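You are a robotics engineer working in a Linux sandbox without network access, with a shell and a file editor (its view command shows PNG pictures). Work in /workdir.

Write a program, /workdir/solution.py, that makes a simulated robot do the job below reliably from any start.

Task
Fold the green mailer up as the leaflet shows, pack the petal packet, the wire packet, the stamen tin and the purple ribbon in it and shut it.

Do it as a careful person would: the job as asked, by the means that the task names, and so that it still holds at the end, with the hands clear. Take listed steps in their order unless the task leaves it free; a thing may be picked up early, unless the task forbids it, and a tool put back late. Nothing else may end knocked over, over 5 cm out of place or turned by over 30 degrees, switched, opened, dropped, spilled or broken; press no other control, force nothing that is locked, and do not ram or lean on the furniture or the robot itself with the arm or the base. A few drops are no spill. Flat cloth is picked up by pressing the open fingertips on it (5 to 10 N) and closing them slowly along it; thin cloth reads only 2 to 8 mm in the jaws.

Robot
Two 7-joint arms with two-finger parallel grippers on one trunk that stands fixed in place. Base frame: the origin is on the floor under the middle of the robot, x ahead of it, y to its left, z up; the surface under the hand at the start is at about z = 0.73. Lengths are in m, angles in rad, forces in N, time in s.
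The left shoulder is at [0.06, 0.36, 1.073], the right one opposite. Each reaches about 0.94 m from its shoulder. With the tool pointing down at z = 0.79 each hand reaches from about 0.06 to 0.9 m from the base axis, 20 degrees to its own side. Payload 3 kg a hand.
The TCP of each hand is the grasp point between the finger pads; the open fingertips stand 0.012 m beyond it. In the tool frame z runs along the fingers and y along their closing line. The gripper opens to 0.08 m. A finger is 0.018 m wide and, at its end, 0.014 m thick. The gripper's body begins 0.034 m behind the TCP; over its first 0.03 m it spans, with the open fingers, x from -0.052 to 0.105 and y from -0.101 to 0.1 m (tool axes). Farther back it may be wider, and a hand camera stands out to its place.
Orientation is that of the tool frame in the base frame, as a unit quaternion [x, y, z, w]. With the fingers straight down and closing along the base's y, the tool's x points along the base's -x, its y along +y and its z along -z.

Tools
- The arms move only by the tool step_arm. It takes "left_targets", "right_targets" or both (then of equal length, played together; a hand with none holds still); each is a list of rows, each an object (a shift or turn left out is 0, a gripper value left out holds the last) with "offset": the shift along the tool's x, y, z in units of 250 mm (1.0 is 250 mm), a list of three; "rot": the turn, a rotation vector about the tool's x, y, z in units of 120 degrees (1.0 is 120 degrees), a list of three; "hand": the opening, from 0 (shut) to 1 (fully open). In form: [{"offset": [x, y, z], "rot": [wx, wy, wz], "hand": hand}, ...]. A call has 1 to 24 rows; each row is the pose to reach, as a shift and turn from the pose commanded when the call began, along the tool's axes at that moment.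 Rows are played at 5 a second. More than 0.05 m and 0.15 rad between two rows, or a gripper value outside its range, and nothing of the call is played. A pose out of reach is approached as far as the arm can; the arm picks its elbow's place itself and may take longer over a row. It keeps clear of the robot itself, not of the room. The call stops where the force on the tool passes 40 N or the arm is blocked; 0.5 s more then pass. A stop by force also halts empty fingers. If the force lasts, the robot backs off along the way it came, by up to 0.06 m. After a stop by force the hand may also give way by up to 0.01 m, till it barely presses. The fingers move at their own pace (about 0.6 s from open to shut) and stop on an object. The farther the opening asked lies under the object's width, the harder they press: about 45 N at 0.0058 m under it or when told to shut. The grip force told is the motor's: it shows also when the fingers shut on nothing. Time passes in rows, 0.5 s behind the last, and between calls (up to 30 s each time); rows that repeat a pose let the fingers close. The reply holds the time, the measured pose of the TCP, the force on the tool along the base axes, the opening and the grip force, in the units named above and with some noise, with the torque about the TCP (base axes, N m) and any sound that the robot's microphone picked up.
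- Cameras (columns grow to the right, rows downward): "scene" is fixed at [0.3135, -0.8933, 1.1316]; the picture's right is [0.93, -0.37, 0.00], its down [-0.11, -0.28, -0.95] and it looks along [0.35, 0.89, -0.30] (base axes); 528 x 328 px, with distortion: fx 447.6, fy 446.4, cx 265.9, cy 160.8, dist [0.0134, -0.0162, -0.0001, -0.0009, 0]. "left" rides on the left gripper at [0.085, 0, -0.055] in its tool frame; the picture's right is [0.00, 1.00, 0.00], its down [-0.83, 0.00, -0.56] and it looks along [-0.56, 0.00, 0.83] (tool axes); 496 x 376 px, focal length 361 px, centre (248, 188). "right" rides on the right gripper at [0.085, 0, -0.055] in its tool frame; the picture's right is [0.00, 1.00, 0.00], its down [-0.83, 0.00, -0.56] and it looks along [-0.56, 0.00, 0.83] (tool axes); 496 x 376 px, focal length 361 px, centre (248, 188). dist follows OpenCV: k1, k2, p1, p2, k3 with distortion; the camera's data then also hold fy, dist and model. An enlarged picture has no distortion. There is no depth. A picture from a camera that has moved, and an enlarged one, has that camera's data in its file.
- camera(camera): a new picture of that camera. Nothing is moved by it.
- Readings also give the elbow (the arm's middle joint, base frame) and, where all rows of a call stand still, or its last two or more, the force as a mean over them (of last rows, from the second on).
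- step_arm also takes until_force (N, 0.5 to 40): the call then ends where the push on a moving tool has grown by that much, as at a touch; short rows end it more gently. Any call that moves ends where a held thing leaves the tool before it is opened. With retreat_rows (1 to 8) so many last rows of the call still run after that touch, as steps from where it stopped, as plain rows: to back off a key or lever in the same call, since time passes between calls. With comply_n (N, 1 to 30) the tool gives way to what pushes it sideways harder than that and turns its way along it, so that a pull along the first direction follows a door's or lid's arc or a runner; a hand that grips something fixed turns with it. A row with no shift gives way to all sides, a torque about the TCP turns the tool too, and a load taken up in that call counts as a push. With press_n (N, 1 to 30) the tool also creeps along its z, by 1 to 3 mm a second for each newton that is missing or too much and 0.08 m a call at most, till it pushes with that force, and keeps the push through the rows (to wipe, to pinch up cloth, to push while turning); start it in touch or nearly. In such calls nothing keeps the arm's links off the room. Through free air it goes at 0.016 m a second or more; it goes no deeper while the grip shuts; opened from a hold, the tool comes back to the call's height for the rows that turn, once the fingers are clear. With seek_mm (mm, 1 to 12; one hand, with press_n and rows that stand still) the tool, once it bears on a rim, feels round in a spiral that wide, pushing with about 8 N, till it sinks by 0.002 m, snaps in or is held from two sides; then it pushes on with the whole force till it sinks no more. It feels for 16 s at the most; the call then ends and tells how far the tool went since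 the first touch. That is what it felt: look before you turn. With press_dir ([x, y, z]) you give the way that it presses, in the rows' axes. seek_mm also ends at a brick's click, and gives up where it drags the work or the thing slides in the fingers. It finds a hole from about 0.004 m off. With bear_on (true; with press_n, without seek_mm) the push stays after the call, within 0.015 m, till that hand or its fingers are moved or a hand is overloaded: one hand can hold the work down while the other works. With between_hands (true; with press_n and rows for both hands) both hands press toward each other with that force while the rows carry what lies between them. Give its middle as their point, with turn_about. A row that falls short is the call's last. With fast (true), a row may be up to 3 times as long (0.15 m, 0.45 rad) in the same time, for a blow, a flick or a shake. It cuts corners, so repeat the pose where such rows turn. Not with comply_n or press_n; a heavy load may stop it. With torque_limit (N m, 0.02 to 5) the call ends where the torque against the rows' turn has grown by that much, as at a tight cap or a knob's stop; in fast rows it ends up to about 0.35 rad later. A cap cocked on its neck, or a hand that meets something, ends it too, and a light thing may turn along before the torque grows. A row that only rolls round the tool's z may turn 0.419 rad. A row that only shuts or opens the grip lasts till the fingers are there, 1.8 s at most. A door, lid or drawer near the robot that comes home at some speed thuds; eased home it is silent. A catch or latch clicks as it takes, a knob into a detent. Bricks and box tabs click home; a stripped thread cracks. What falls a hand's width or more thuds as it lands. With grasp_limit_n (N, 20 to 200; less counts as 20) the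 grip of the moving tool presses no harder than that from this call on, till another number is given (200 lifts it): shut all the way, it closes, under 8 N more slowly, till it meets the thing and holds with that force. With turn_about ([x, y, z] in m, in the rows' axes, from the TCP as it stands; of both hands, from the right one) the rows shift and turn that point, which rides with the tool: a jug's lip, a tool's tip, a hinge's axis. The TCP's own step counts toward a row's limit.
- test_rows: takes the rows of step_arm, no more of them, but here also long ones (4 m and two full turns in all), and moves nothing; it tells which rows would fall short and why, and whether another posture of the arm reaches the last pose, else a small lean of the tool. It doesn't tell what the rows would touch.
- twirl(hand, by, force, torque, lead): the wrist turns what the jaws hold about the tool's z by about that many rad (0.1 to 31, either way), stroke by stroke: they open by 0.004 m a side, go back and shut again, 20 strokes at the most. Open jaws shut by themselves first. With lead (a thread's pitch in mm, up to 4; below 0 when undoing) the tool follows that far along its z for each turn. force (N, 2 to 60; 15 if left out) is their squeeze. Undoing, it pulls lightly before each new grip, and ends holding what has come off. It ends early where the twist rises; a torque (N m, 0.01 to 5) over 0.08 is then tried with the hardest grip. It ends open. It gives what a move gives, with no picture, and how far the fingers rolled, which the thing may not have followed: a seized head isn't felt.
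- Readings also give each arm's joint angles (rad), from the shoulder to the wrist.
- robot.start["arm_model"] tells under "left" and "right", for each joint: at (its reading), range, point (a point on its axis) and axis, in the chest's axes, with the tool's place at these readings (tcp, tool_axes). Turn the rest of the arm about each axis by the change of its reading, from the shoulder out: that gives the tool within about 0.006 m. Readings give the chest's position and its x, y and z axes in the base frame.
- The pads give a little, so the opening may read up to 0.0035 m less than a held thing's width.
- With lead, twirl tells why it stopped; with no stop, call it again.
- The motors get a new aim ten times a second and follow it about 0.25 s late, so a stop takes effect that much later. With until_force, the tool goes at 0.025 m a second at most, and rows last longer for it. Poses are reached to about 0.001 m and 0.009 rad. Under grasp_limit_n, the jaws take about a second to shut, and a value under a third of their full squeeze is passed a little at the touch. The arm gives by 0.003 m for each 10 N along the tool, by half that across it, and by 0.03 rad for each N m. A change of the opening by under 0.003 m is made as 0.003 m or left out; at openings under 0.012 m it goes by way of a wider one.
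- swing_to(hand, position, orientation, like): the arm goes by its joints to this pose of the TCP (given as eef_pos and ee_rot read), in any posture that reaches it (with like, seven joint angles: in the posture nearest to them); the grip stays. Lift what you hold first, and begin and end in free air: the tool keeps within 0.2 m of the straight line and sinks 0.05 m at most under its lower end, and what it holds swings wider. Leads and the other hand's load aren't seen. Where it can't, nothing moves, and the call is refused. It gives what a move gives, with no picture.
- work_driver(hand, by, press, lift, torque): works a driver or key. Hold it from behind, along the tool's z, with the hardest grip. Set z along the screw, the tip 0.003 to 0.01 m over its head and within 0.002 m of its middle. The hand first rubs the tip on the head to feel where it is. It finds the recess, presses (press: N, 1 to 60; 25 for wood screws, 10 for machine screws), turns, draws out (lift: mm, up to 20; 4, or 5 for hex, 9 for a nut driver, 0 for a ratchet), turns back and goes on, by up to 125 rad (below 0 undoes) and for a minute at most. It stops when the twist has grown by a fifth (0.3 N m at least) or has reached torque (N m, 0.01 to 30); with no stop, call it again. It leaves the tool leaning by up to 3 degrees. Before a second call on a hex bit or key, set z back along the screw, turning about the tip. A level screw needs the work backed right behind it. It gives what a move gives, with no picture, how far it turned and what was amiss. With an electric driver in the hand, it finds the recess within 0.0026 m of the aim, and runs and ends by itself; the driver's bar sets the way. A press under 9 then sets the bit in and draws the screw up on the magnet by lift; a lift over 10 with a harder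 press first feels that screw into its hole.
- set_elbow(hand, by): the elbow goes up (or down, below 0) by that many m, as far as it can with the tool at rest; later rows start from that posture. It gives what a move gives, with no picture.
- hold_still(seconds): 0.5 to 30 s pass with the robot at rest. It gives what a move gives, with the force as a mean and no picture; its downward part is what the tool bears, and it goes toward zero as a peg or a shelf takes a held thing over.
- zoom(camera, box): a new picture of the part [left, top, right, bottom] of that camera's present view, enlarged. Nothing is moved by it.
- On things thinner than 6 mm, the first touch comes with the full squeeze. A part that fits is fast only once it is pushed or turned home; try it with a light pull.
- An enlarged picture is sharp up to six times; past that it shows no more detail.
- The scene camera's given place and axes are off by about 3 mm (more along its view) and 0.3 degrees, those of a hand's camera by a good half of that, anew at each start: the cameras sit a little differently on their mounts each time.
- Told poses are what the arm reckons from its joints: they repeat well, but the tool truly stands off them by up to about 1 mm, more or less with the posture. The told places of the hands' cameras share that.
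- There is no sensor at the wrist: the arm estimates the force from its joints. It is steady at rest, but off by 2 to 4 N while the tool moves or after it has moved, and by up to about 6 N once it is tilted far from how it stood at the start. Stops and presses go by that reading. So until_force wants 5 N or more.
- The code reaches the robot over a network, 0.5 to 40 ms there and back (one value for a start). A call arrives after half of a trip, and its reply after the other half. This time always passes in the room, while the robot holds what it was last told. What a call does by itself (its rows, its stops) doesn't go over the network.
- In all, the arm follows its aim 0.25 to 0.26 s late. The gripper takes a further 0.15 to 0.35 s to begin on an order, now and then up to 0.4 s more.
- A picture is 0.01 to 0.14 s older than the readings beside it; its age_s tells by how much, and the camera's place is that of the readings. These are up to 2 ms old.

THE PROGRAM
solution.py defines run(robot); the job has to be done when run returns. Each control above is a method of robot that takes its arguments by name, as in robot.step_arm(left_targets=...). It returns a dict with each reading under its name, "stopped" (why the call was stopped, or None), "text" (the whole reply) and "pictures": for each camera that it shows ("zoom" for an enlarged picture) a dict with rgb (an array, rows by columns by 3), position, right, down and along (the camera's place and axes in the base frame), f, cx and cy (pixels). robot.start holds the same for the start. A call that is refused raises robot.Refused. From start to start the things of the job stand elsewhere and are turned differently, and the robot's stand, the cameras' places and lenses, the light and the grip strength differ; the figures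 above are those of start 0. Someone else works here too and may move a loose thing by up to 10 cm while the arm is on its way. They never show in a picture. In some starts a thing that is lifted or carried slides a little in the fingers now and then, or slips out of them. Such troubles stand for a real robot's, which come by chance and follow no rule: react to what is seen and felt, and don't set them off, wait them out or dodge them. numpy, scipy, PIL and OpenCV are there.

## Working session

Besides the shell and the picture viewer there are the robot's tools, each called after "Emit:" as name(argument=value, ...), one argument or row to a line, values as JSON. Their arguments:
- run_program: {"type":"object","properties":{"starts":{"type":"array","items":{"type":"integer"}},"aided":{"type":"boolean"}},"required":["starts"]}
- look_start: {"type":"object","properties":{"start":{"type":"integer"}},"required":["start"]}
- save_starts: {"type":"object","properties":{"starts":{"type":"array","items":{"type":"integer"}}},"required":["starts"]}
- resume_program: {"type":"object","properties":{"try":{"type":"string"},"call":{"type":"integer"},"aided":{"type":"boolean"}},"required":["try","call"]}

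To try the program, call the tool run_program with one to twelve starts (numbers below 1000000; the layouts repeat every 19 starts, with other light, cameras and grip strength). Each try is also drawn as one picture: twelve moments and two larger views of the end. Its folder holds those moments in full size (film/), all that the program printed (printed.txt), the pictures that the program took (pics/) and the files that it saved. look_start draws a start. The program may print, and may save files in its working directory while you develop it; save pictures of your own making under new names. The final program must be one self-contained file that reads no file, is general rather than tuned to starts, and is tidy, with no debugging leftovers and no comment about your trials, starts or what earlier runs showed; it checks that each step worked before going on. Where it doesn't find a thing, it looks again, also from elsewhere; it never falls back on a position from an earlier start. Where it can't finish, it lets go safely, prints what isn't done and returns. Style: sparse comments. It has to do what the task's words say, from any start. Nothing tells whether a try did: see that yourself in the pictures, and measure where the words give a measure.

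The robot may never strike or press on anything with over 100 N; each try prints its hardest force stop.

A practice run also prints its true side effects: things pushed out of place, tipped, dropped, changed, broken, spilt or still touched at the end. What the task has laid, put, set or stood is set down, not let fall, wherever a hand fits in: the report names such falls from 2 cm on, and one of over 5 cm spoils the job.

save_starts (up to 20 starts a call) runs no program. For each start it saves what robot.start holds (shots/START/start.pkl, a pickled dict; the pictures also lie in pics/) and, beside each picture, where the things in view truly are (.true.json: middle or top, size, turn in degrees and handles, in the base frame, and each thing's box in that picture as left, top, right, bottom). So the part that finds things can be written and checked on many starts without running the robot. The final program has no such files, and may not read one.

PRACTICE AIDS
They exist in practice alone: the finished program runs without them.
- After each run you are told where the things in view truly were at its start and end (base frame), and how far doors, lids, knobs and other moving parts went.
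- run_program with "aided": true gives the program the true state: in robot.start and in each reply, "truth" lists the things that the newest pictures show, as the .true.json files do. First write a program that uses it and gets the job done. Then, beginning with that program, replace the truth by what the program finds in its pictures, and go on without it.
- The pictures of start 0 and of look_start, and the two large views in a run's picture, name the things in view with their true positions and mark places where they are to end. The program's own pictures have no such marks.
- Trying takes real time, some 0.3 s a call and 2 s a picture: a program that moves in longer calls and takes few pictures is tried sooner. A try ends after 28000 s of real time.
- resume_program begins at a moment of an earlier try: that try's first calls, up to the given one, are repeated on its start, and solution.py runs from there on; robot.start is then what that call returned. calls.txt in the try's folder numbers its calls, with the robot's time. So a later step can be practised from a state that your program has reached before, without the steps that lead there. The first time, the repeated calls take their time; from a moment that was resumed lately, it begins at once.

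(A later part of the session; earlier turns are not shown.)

```bash
cd /workdir; ls; wc -l dev/*.py; tail -5 runs/049_start0/calls.txt
```

```text
__pycache__
dev
pics
runs
shots
solution.py
start0
   64 dev/aid.py
  155 dev/core.py
   20 dev/e1.py
   43 dev/e10.py
   24 dev/e2.py
   30 dev/e3.py
   27 dev/e4.py
   32 dev/e5.py
   31 dev/e6.py
   30 dev/e7.py
   27 dev/e8.py
   10 dev/e9.py
   98 dev/geo.py
  286 dev/job.py
   48 dev/kin.py
   79 dev/lib0.py
   12 dev/lib1.py
   15 dev/main.py
   59 dev/model.py
   11 dev/off.py
   65 dev/x1.py
   38 dev/x2.py
    2 dev/x3.py
 1206 total
191 323.4 s step_arm
192 323.4 s zoom
193 324.8 s step_arm
194 326.4 s step_arm
195 326.4 s zoom
```

```bash
cd /workdir; cat dev/core.py dev/model.py
```

```text
"""Fold the green mailer, pack the four things into it and shut it.

Lengths are in mm and angles in degrees. The mailer's frame has its origin on the table under the middle of
the floor panel, u toward the lid, v to the left and z up.
"""
import re
from collections import namedtuple

import cv2
import numpy as np
from scipy.spatial.transform import Rotation

HANDS = ('left', 'right')
DOWN = np.diag([-1., 1., -1.])
MIRROR = np.diag([1., -1., 1.])
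UP = np.array([0., 0., 1.])
CARD = 3.
SHOULDERS = {'left': np.array([60., 360., 1073.]), 'right': np.array([60., -360., 1073.])}

Pose = namedtuple('Pose', 'p R gap')


class Setback(Exception):
    """A step did not have its effect."""


def vec(*a):
    return np.array(a, float)


def cs(angle):
    return np.cos(np.radians(angle)), np.sin(np.radians(angle))


def turn(axis, angle):
    x, y, z = axis
    K = np.array([[0, -z, y], [z, 0, -x], [-y, x, 0.]])
    c, s = cs(angle)
    return np.eye(3) + s * K + (1 - c) * K @ K


def attitude(yaw, back=0., left=0.):
    """Fingers down, camera toward -u, then turned by yaw and leant with the wrist toward +u and +v."""
    return turn((0, 1, 0), back) @ turn((1, 0, 0), -left) @ turn(UP, yaw) @ DOWN


def place(point, R, gap=0., spot=(0, 0, 12)):
    """The pose that brings a spot of the tool to a point."""
    return Pose(vec(*point) - R @ vec(*spot), R, gap)


def shifted(pose, *by, gap=None):
    return Pose(pose.p + vec(*by), pose.R, pose.gap if gap is None else gap)


def drawn_back(pose, by, gap=None):
    return shifted(pose, *(-by * pose.R[:, 2]), gap=gap)


def tip_corners(pose, fingers=(1, -1)):
    corners = [(x, f * (pose.gap / 2 + y), z) for f in fingers for y in (0, 13)
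               for x, z in ((-9, 8), (-6, 12), (6, 12), (9, 8))]
    return pose.p + np.array(corners) @ pose.R.T


def against(pose, point, normal, fingers=(1, -1)):
    """The pose moved along a plane's normal until the fingertips just touch the plane."""
    return shifted(pose, *(-((tip_corners(pose, fingers) - point) @ normal).min() * normal))


def at_height(pose, z):
    return against(pose, z * UP, UP)


def lean_and_yaw(R, hand):
    """Splits an attitude, with the yaw counted within the range of that hand's wrist."""
    axis = np.cross(UP, -R[:, 2])
    size = np.linalg.norm(axis)
    lean = axis * np.arctan2(size, -R[2, 2]) / max(size, 1e-9)
    flat = Rotation.from_rotvec(-lean).as_matrix() @ R @ DOWN
    middle = -80 if hand == 'left' else 70
    return lean, (np.degrees(np.arctan2(flat[1, 0], flat[0, 0])) - middle + 180) % 360 - 180 + middle


class Arms:
    """The robot's two hands, in the base frame."""

    def __init__(self, robot):
        self.robot = robot
        self.reply = robot.start
        self.sounds = []
        self.aim = {h: self.pose(h) for h in HANDS}

    def call(self, control, **arguments):
        reply = getattr(self.robot, control)(**arguments)
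        if 'left_eef_pos' in reply:
            self.reply = reply
            self.sounds += re.findall('click|thud', ''.join(re.findall('heard: .*', reply['text'])))
        return reply

    def pose(self, hand):
        r = self.reply
        return Pose(vec(*r[hand + '_eef_pos']) * 1e3, Rotation.from_quat(r[hand + '_ee_rot']).as_matrix(),
                    r[hand + '_gripper_width'] * 1e3)

    def force(self, hand):
        return vec(*self.reply[hand + '_contact_force'])

    def wait(self, seconds):
        self.call('hold_still', seconds=seconds)

    def rows(self, hand, way, step):
        rows, last = [], self.aim[hand]
        for pose in way:
            (lean0, yaw0), (lean1, yaw1) = lean_and_yaw(last.R, hand), lean_and_yaw(pose.R, hand)
            angle = np.hypot(np.degrees(np.linalg.norm(lean1 - lean0)), yaw1 - yaw0)
            n = max(1, int(np.ceil(max(np.linalg.norm(pose.p - last.p) / step, angle / 8))))
            for t in np.arange(1, n + 1) / n:
                R = Rotation.from_rotvec(lean0 + t * (lean1 - lean0)).as_matrix() @ turn(UP, yaw0 + t * (yaw1 - yaw0))
                rows.append(Pose(last.p + t * (pose.p - last.p), R @ DOWN, last.gap + t * (pose.gap - last.gap)))
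            last = pose
        return rows

    def move(self, ways, step=45., slips=False, **options):
        """Plays each hand's list of poses; raises Setback where a hand is stopped or falls short."""
        plan = {h: self.rows(h, way, step) for h, way in ways.items()}
        n = max(map(len, plan.values()))
        plan = {h: rows + rows[-1:] * (n - len(rows)) for h, rows in plan.items()}
        first = 0
        while first < n:
            targets = {}
            for h, rows in plan.items():
                p, R, _ = self.aim[h]
                targets[h + '_targets'] = [
                    {'offset': (R.T @ (row.p - p) / 250).tolist(),
                     'rot': (np.degrees(Rotation.from_matrix(R.T @ row.R).as_rotvec()) / 120).tolist(),
                     'hand': float(np.clip(row.gap / 80, 0, 1))} for row in rows[first:first + 20]]
            stopped = self.call('step_arm', **targets, **options)['stopped']
            for h, rows in plan.items():
                self.aim[h] = rows[first:first + 20][-1]
            if stopped:
                for h in HANDS if 'now the measured' in stopped else plan:
                    self.aim[h] = self.pose(h)._replace(gap=self.aim[h].gap)
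                if slips and 'held thing left' in stopped:
                    first += int(re.search(r'row (\d+)', stopped)[1]) - 1
                    slips += 1
                    if slips < 6:
                        continue
                raise Setback('a hand was stopped: ' + stopped[:90])
            for h in plan:
                if np.linalg.norm(self.aim[h].p - self.pose(h).p) > 9 + .5 * np.linalg.norm(self.force(h)):
                    raise Setback('the %s hand fell short' % h)
            first += 20


EAR = [(59.5, 92.5), (112, 92.5), (111, 119), (96.5, 145), (64, 145), (59.5, 140)]
WING = [(117.5, 84.5), (217.5, 84.5), (200.5, 133.5), (164, 133.5), (143, 121), (127, 108), (119, 95)]
TUCK = [(224, -80), (254, -80), (265, -77), (273, -69), (276, -58), (276, 58), (273, 69), (265, 77), (254, 80),
        (224, 80)]
INNER = [(-54, 160.5), (54, 160.5), (50.5, 217), (-50.5, 217)]
Panel = namedtuple('Panel', 'parent hinge outward outline')


def oblong(u0, u1, v0, v1):
    return [(u0, v0), (u1, v0), (u1, v1), (u0, v1)]


def blank_panels():
    panels = {'floor': (None, 0, (1, 0), oblong(-56.5, 56.5, -96, 96)),
              'front': ('floor', 56.5, (-1, 0), oblong(-114.5, -56.5, -92.5, 92.5)),
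              'back': ('floor', 56.5, (1, 0), oblong(56.5, 114.5, -92.5, 92.5)),
              'lid': ('back', 114.5, (1, 0), oblong(114.5, 224, -84.5, 84.5)),
              'tuck': ('lid', 224, (1, 0), TUCK)}
    for side, s in zip(HANDS, (1, -1)):
        for name, parent, hinge, outline in (
                ('front ear', 'front', 92.5, [(-u, v) for u, v in EAR]), ('back ear', 'back', 92.5, EAR),
                ('wing', 'lid', 84.5, WING), ('outer', 'floor', 96, oblong(-58, 58, 96, 154)),
                ('top', side + ' outer', 154, oblong(-54, 54, 154, 160.5)), ('inner', side + ' top', 160.5, INNER)):
            panels[side + ' ' + name] = (parent, hinge, (0, s), [(u, v * s) for u, v in outline])
    return {name: Panel(parent, hinge, vec(*out, 0), np.array(outline, float))
            for name, (parent, hinge, out, outline) in panels.items()}


PANELS = blank_panels()


def panel_frames(folds):
    """For each panel, the turn and shift that take its flat (u, v, 0) to the mailer's frame."""
    frames = {'floor': (np.eye(3), CARD / 2 * UP)}
    for name, panel in PANELS.items():
        if panel.parent:
            R0, t0 = frames[panel.parent]
            R = turn(np.cross(panel.outward, UP), folds.get(name, 0))
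            hinge = panel.hinge * panel.outward
            frames[name] = R0 @ R, t0 + R0 @ (hinge - R @ hinge)
    return frames


def on_panel(name, folds, u, v, inward=0.):
    """A point of a panel, and the normal of the panel's outer face."""
    R, t = panel_frames(folds)[name]
    return R @ vec(u, v, inward) + t, -R[:, 2]


class Mailer:
    def __init__(self, origin, heading):
        self.origin, self.heading = vec(*origin), heading
        self.folds = dict.fromkeys(list(PANELS)[1:], 0.)

    @property
    def axes(self):
        return turn(UP, self.heading)
```

```bash
cd /workdir; cat dev/job.py dev/aid.py dev/main.py; cat dev/b
```

```text
class Job:
    """Strokes are written for the right hand working and the left one holding; side mirrors them."""

    def __init__(self, robot):
        self.arms = Arms(robot)
        self.box = None
        self.side = 'right'

    def hand(self, role):
        return self.side if role == 'work' else HANDS[self.side == 'left']

    def flip(self):
        return MIRROR if self.side == 'left' else np.eye(3)

    def to_base(self, pose):
        F, A = self.flip(), self.box.axes
        return Pose(self.box.origin + A @ F @ pose.p, A @ F @ pose.R @ F, pose.gap)

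    def to_box(self, pose):
        F, A = self.flip(), self.box.axes
        return Pose(F @ A.T @ (pose.p - self.box.origin), F @ A.T @ pose.R @ F, pose.gap)

    def where(self, role):
        return self.to_box(self.arms.pose(self.hand(role)))

    def aim(self, role):
        return self.to_box(self.arms.aim[self.hand(role)])

    def force(self, role):
        return self.flip() @ self.box.axes.T @ self.arms.force(self.hand(role))

    def go(self, step=45., work=None, hold=None, **options):
        self.arms.move({self.hand(role): [self.to_base(p) for p in way]
                        for role, way in (('work', work), ('hold', hold)) if way}, step, **options)

    def over(self, role, pose, height):
        """A way to a pose that crosses at no less than a height."""
        now = self.aim(role)
        return [shifted(now, 0, 0, max(0, height - now.p[2])), shifted(pose, 0, 0, max(0, height - pose.p[2])), pose]

    def around(self, role, pose, height=100):
        """A way to a pose on which the hand turns well in front of the raised lid."""
        way = self.over(role, pose, height)
        return way[:1] + [shifted(p, min(0, -72 - p.p[0]), 0, 0) for p in way[:2]] + way[1:]

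    def downward(self, role):
        """The way to aim so that a pressing arm pushes straight down: it spreads away from its shoulder."""
        hand = self.hand(role)
        inward = (SHOULDERS[hand] - self.arms.aim[hand].p) * (1, 1, 0)
        return self.flip() @ self.box.axes.T @ (.38 * inward / np.linalg.norm(inward) - UP)

    def press(self, role, force, reach=20, **options):
        """Lowers a hand by small steps until it meets this much more force."""
        before, way, gone = self.force(role)[2], self.downward(role), 0.
        while gone < reach:
            missing = force + before - self.force(role)[2]
            if missing < .15 * force:
                return
            step = max(1.5, missing / 2.8)
            self.go(2., **{role: [shifted(self.aim(role), *(step * way))]}, **options)
            gone += step
        raise Setback('the %s hand met nothing' % self.hand(role))

    def pin(self, role, pose, force=20):
        self.go(**{role: [shifted(at_height(pose, CARD + 3), *(-3 * (self.downward(role) + UP)))]})
        self.press(role, force)

    def let_up(self, role):
        self.go(**{role: [shifted(self.aim(role), *(-8 * self.downward(role))), shifted(self.aim(role), 0, 0, 25)]})

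    def pinch_up_front(self):
        """One finger pins the floor, the other grips the front edge, and the hand rolls back on its heel."""
        self.side = 'left' if np.linalg.norm((self.box.origin - SHOULDERS['left'])[:2]) < 740 else 'right'
        gap, v = 65, -40

        def before_edge(u, z):
            return at_height(place((u, v, 0), attitude(90, -2.4), gap, (0, gap / 2, 12)), z)

        self.go(work=self.over('work', before_edge(-121, 25), 120) + [before_edge(-121, 4)])
        self.press('work', 5, 10)
        level = tip_corners(self.where('work'), (-1,))[:, 2].min() - CARD; say(self,'level %.1f'%level)
        self.go(2., work=[before_edge(-119, level + .6), before_edge(-112.5, level + .6)])
        way = self.downward('work')

        def rolled(angle, squeeze):
            heel = vec(gap - 99.5, v, level) + (9 + .1 * angle) * way
            return place(heel, attitude(90, angle), gap - squeeze, (0, -gap / 2 - 13, 12))

        self.go(1.3, work=[rolled(-.5, 0)]); say(self,'pressed')
        self.go(work=[rolled(-.5, 5)], grasp_limit_n=20); say(self,'pinched')
        self.go(work=[rolled(a, 5 + .12 * a) for a in (1, 2.5, 4, 6, 8, 11, 14, 17, 20, 23, 26, 28)]); say(self,'rolled')
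        self.arms.wait(3)
        last = rolled(28, 8)
        self.go(work=[shifted(last, 0, 0, 14)] + [shifted(last, -8, 0, 18, gap=80)] * 3
                + [shifted(last, -20, 0, 50, gap=80)], grasp_limit_n=200)

    def overfold_front(self):
        self.side = 'left'
        R, spot = attitude(90, 1.5, -10), (0, -53, 12)

        def on_edge(angle):
            point, _ = on_panel('front', {'front': angle}, -113, -74, -1.5)
            return at_height(place(point, R, 80, spot), max(point[2] - 8, 3))

        def on_face(angle):
            point, normal = on_panel('front', {'front': angle}, -106.5, -74, -1.5)
            return against(place(point, R, 80, spot), point, normal)

        start = min(self.box.folds['front'], 82)
        ready = shifted(on_edge(start), -10, 0, 0)
        self.go(work=self.over('work', shifted(ready, 0, 0, 15), 90))
        holder = place((15, 58, 60), attitude(-180, 10), 80)
        self.go(hold=self.over('hold', holder, 100))
        self.pin('hold', holder)
        self.go(8., work=[ready])
        self.go(work=[on_edge(a) for a in np.arange(start, 90, 8)] + [on_face(a) for a in range(90, 151, 10)])
        self.arms.wait(5); say(self,'dwell')
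        self.go(work=[on_face(a) for a in (135, 120, 105, 90, 75, 60)] + [shifted(on_face(60), -5, 0, 55)])
        self.let_up('hold')

    @staticmethod
    def on_front_wall(angle, gap=0.):
        """The holding hand's grip on the front wall."""
        point, _ = on_panel('front', {'front': angle}, -100.5, 60)
        return place(point, attitude(-90, angle - 90, 30), gap, (0, 0, 0))

    def grip_front(self, angle):
        grip = self.on_front_wall(angle, 44)
        self.go(hold=self.around('hold', drawn_back(grip, 45)) + [grip])
        self.go(hold=[grip._replace(gap=0)], grasp_limit_n=200)
        if not 1 < self.arms.pose(self.hand('hold')).gap < 5:
            raise Setback('the front wall is not in the jaws')

    def release_front(self):
        grip = self.aim('hold')._replace(gap=40)
        self.go(hold=[grip])
        self.go(hold=[drawn_back(grip, 55)])

    def crease_back(self):
        """The back wall is pinned to the table while the floor is swung up by the front wall."""
        self.side = 'right'
        presser = place((86, -55, 70), attitude(180, 22, -10))
        self.go(work=self.over('work', presser, 100))
        self.grip_front(82); say(self,'gripped')
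        self.pin('work', presser); say(self,'pinned')
        grip = self.aim('hold')

        def swung(angle):
            c, s = cs(angle)
            return shifted(grip, 113 * (1 - c), 0, 113 * s)

        self.go(hold=[swung(a) for a in range(4, 95, 6)]); say(self,'up')
        self.arms.wait(8)
        self.go(hold=[swung(a) for a in (82, 72, 62, 52)]); say(self,'back')
        self.let_up('work')
        self.go(work=[place((86, -190, 40), presser.R), place((86, -280, 60), presser.R),
                      place((86, -280, 120), presser.R)]); say(self,'off')
        self.go(hold=[swung(a) for a in (42, 32, 22, 12, 5, 0)] + [self.on_front_wall(65)]); say(self,'down')
        self.release_front()

    def overfold_back(self):
        self.side = 'right'
        v = 10

        def on_face(angle):
            point, normal = on_panel('back', {'back': angle}, 106.5, v, -1.5)
            return against(place(point, attitude(180, max(0, 128 - angle)), 0, (-7, 0, 11)), point, normal)

        holder = place((0, 178, 70), attitude(-90, 0, 15), 80)
        u, _, z = on_panel('tuck', self.box.folds, 276, 0)[0]
        self.go(hold=self.over('hold', holder, 100),
                work=self.over('work', place((u + 65, v, z + 25), attitude(180)), z + 45))
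        self.pin('hold', holder); say(self,'held')
        self.go(20., work=[place((u + 62, v, z - 75), attitude(180)), place((175, v, 80), attitude(180, 8)),
                           place((120, v, 52), attitude(180, 25))]
                + [on_face(a) for a in (88, 96, 104, 112, 120, 128, 136, 142, 147, 151, 154, 157, 160)])
        self.arms.wait(8); say(self,'dwell')
        self.go(work=[on_face(a) for a in range(148, 87, -10)] + [place((125, v, 52), attitude(180, 28)),
                place((170, v, 80), attitude(180, 8)), place((170, -260, 110), attitude(180)),
                place((140, -290, 130), attitude(90))]); say(self,'rest')
        self.let_up('hold')

    def shift_box(self, origin, heading):
        """Slides the mailer by the front wall: sideways first, then away from the table's edge."""
        self.side = 'right'
        self.go(work=[place((100, -380, 130), attitude(90), 80)])
        self.grip_front(85)
        grip, start, way = self.on_front_wall(85), (self.box.origin.copy(), self.box.heading), []
        for t in np.linspace(0, 1, 9):
            self.box.origin = start[0] + (origin - start[0]) * (t * t, min(1, 2 * t), 0)
            self.box.heading = start[1] + (heading - start[1]) * t
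            way.append(self.to_base(shifted(grip, 0, 0, 3 * (0 < t < 1))))
        self.arms.move({'left': way}, 20)
        self.go(hold=[self.on_front_wall(88)])

    def fold_back_ear(self):
        def on_ear(angle):
            point, normal = on_panel('right back ear', {'back': 90, 'right back ear': angle}, 81,
                                     np.interp(angle, (-45, -10), (-137, -130)), -1.5)
            R = turn(UP, -np.clip(angle, 0, 90)) @ attitude(90, 0, -np.interp(angle, (50, 90), (38, 26)))
            return against(place(point, R, 80, (0, 53, 10)), point, normal, (1,))

        self.go(work=self.over('work', drawn_back(on_ear(-45), 60), 100) + [on_ear(-45)]); say(self,'ready')
        for seq in (range(-35,46,10),range(55,96,10),range(105,161,11)):
            self.go(work=[on_ear(a) for a in seq]); say(self,'ear')
        self.arms.wait(6); say(self,'dwell')
        self.go(work=[on_ear(a) for a in (140, 120, 100, 80, 65)] + [shifted(on_ear(65), 0, -20, 65)]); say(self,'rest')

    def fold_front_ear(self):
        def on_ear(angle):
            point, normal = on_panel('right front ear', {'front': 88, 'right front ear': angle}, -78, -134, -1.5)
            return against(place(point, attitude(0), 80, (0, 46.5, 12)), point, normal, (1,))

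        self.go(work=self.over('work', on_ear(-25), 90))
        self.go(work=[on_ear(a) for a in range(-10, 147, 12)])
        self.arms.wait(6); say(self,'dwell')
        self.go(work=[on_ear(a) for a in (130, 110, 90, 65)] + [shifted(on_ear(65), 0, -20, 65)]); say(self,'rest')

    def raise_side(self, far):
        """The box is tipped to get a finger under the side, which is then rolled over the ears and pinched home."""
        def tipped(pose, angle):
            X, pivot = turn((1, 0, 0), -angle), vec(0, far, 0)
            return Pose(pivot + X @ (pose.p - pivot), X @ pose.R, pose.gap)

        def under_edge(outer, tip=0.):
            point, _ = on_panel('right inner', {'right outer': outer}, -8, -217, -1.5)
            return place(tipped(Pose(point, DOWN, 0), tip).p, attitude(0, 0, -30), 0, (0, 13, 0))

        def on_face(outer):
            point, normal = on_panel('right inner', {'right outer': outer}, -8, -204.5, -1.5)
            return against(place(point, attitude(0, 0, -30), 0, (0, 13, 12)), point, normal, (1,))

        grip, tip = self.on_front_wall(88), np.degrees(70 / (217 + far))
        below = shifted(under_edge(0, tip), 0, 0, -16)
        self.go(work=self.over('work', shifted(below, 0, -25, 0), 100))
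        self.go(8., hold=[tipped(grip, tip * t) for t in (.2, .4, .6, .8, 1)]); say(self,'tipped')
        self.go(10., work=[below, under_edge(0, tip)]); say(self,'under')
        steps = np.linspace(0, 1, 8)[1:]
        self.go(work=[under_edge(36 * t, tip * (1 - t)) for t in steps], hold=[tipped(grip, tip * (1 - t)) for t in steps]); say(self,'down')
        self.go(work=[under_edge(a) for a in (42, 48, 54)] + [on_face(a) for a in range(60, 91, 6)]); say(self,'up')

    def lock_side(self):
        """The inner wall is rolled over the ears and, between the loose jaws, pressed home with the palm."""
        def rolled(roll):
            top = min(.8 * roll, 75)
            folds = {'right outer': 90, 'right top': top, 'right inner': roll - top}
            reach = np.interp(roll, (30, 90, 170), (204.5, 189, 200))
            point, normal = on_panel('right inner', folds, -8, -reach, -1.5)
            R = attitude(0, 0, -np.interp(roll, (0, 50, 110), (30, 25, 0)))
            gap = min(56, .75 * roll, 2 * point[1] + 194 if roll > 120 else 56)
            spot = (0, gap / 2 + np.interp(roll, (30, 90), (13, 0)), 12)
            return against(place(point, R, gap, spot), point, normal, (1,))

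        for seq in(range(10,61,10),(70,80,90),(100,110,120),(130,140,150)):
            self.go(work=[rolled(a) for a in seq], slips=True); say(self,'roll %d'%seq[-1])
        self.seat_tabs()

    def seat_tabs(self):
        astride = place((-8, -92.7, 22), attitude(0), 10.2)
        self.arms.sounds.clear()
        def closed_to(gap):
            return place((-8, -98 + max(gap, 10) / 2, 22 + .15 * gap), attitude(0), gap)

        self.go(work=[closed_to(38)], slips=True); say(self,'astride')
        for g in (32,26,20,14,8,2):
            self.go(work=[closed_to(g)], slips=True); say(self,'g%d w%.1f f%d'%(g,self.where('work').gap,self.arms.reply[self.side+'_finger_force']))
        if 'click' not in self.arms.sounds:
            self.go(work=[astride], slips=True); say(self,'loose')
            self.press('work', 22, slips=True); say(self,'pressed')
        for _ in range(5):
            if 'click' in self.arms.sounds:
                break
            self.arms.wait(1); say(self,'wait')
        if 'click' not in self.arms.sounds:
            raise Setback('the tabs did not click')
        self.go(work=[astride._replace(gap=self.aim('work').gap)], slips=True)
        self.go(work=[astride._replace(gap=30)])
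        self.go(work=[shifted(astride, 0, 0, 70, gap=30)])

    def swap(self):
        """The working hand takes over the front wall."""
        self.release_front()
        self.go(hold=[place((-72, 250, 120), attitude(-45), 80)])
        self.side = HANDS[self.side == 'left']
        self.grip_front(88)

import pickle
TRUE={'front':'front wall','back':'back wall','lid':'lid','tuck':'tuck flap'}
for _s in HANDS:
    for _a,_b in(('front ear','front ear'),('back ear','back ear'),('wing','lid wing'),('outer','outer wall'),('top','wall top'),('inner','inner wall')): TRUE[_s+' '+_a]=_s+' '+_b
PIV={'front':(-56.5,0),'back':(56.5,0),'lid':(114.5,0),'tuck':(224,0)}
for _s,_g in zip(HANDS,(1,-1)):
    for _n,_p in(('front ear',(-86.2,92.5)),('back ear',(86.3,92.5)),('wing',(167.9,84.5)),('outer',(0,96)),('top',(0,154)),('inner',(0,160.5))): PIV[_s+' '+_n]=(_p[0],_p[1]*_g)
T={}; NCALL=[0]
_call=Arms.call
def _aided(self,control,**k):
    r=_call(self,control,**k); NCALL[0]+=1
    if r.get('truth') is not None:
        for t in T.values(): t['live']=False
        for t in r['truth']: T[t['name'].replace('green mailer ','')]=dict(t,live=True)
    return r
Arms.call=_aided
def true_folds(): return {n:T[m]['now'] for n,m in TRUE.items() if m in T}
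def chain(n): return n=='floor' or (T.get(TRUE[n],{}).get('live') and chain(PANELS[n].parent))
def true_pose():
    f=true_folds(); a=[(0,0)]; b=[T['green mailer']['centre'][:2]]
    for n,m in TRUE.items():
        if chain(n):
            a.append(on_panel(n,f,*PIV[n])[0][:2]); b.append(T[m]['pivot'][:2])
    a=np.array(a,float); b=np.array(b)*1e3; h=(T['green mailer']['yaw']+180)%180-90
    if len(a)>2:
        x=(a-a.mean(0))@[1,1j]; y=(b-b.mean(0))@[1,1j]; h1=np.degrees(np.angle((y*x.conj()).sum())); h=float(np.clip(h1,h-.5,h+.5))
    return b.mean(0)-turn(UP,h)[:2,:2]@a.mean(0),h
def zoom_on(job,X=(0,0,50),size=420):
    p=SCENE[0]; d=(job.box.origin+job.box.axes@vec(*X))/1e3-p['position']; z=d@p['along']
    x=p['f']*(d@p['right'])/z+p['cx']; y=p['f']*(d@p['down'])/z+p['cy']; w=min(p['f']*size/1e3/z/2,262)
    x=np.clip(x,w,528-w); y=np.clip(y,w*.62,328-w*.62)
    job.arms.call('zoom',camera='scene',box=[int(k) for k in(x-w,y-w*.62,x+w,y+w*.62)])
SCENE=[]
def aided_look(job,*a,**k):
    if not SCENE:
        SCENE.append(job.arms.call('camera',camera='scene')['pictures']['scene'])
    else: zoom_on(job)
    c,h=true_pose()
    if job.box is None: job.box=Mailer((*c,730),h)
    job.box.origin[:2]=c; job.box.heading=h; job.box.folds.update(true_folds()); say(job,'look')
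def say(job,tag):
    o='[%d] %s t=%.0f'%(NCALL[0],tag,job.arms.reply['time_s'])
    for h in HANDS: o+=' %s%s'%(h[0].upper(),(job.box.axes.T@job.arms.force(h)).round().astype(int).tolist())
    if 'green mailer' in T:
        c,h=true_pose(); d=job.box.axes.T[:2,:2]@(c-job.box.origin[:2])
        o+=' off(%.1f,%.1f,%.1f) tilt%d '%(*d,h-job.box.heading,T['green mailer']['tilt'])
        o+=' '.join('%s=%.0f'%(''.join(w[0] for w in n.split()) if ' ' in n else n,a) for n,a in true_folds().items() if abs(a)>1.5 and T[TRUE[n]]['live'])
    print(o.replace(', ',','))
def heard(job): pass
STD=('time_s','left_','right_','left joints','right joints','chest ')
_call2=Arms.call
def _odd(self,control,**k):
    r=_call2(self,control,**k)
    if control not in('camera','zoom'):
        for l in r.get('text','').split('\n'):
            if l.strip() and not l.startswith(STD): print('    >',NCALL[0],l[:150])
    return r
Arms.call=_odd
def hand_zoom(job,hand,X,size):
    P=job.arms.pose(hand); X=job.box.origin+job.box.axes@vec(*X)
    d=P.R.T@(X-P.p)-vec(85,0,-55); z=d@vec(-.56,0,.83)
    x=361*d[1]/z+248; y=361*(d@vec(-.83,0,-.56))/z+188; w=min(361*size/z/2,246)
    x=np.clip(x,w,496-w); y=np.clip(y,w*.75,376-w*.75)
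    job.arms.call('zoom',camera=hand,box=[int(k) for k in(x-w,y-w*.75,x+w,y+w*.75)])
def run(robot):
    job=Job(robot); aided_look(job)
    try:
        for s in STEPS:
            if type(s)==str: job.side=s; continue
            s(job); zoom_on(job); say(job,'== '+s.__name__)
            if s.__name__ in('pinch_up_front','overfold_front','crease_back','overfold_back','relook'): aided_look(job)
    except Setback as e:
        say(job,'SETBACK %s'%e); zoom_on(job)
def relook(j): pass
def shift(j): j.shift_box(vec(535,-235,730),0)
def side1(j): j.raise_side(220)
def side2(j): j.raise_side(97.5)
J=Job
def top(j): zoom_on(j,(0,100*(1 if j.side=='left' else -1),70),150)
#!/bin/bash
cd /workdir; (cat dev/core.py dev/model.py dev/job.py dev/aid.py dev/main.py $2; echo "STEPS=[$1]") > solution.py; python3 -m py_compile solution.py
```

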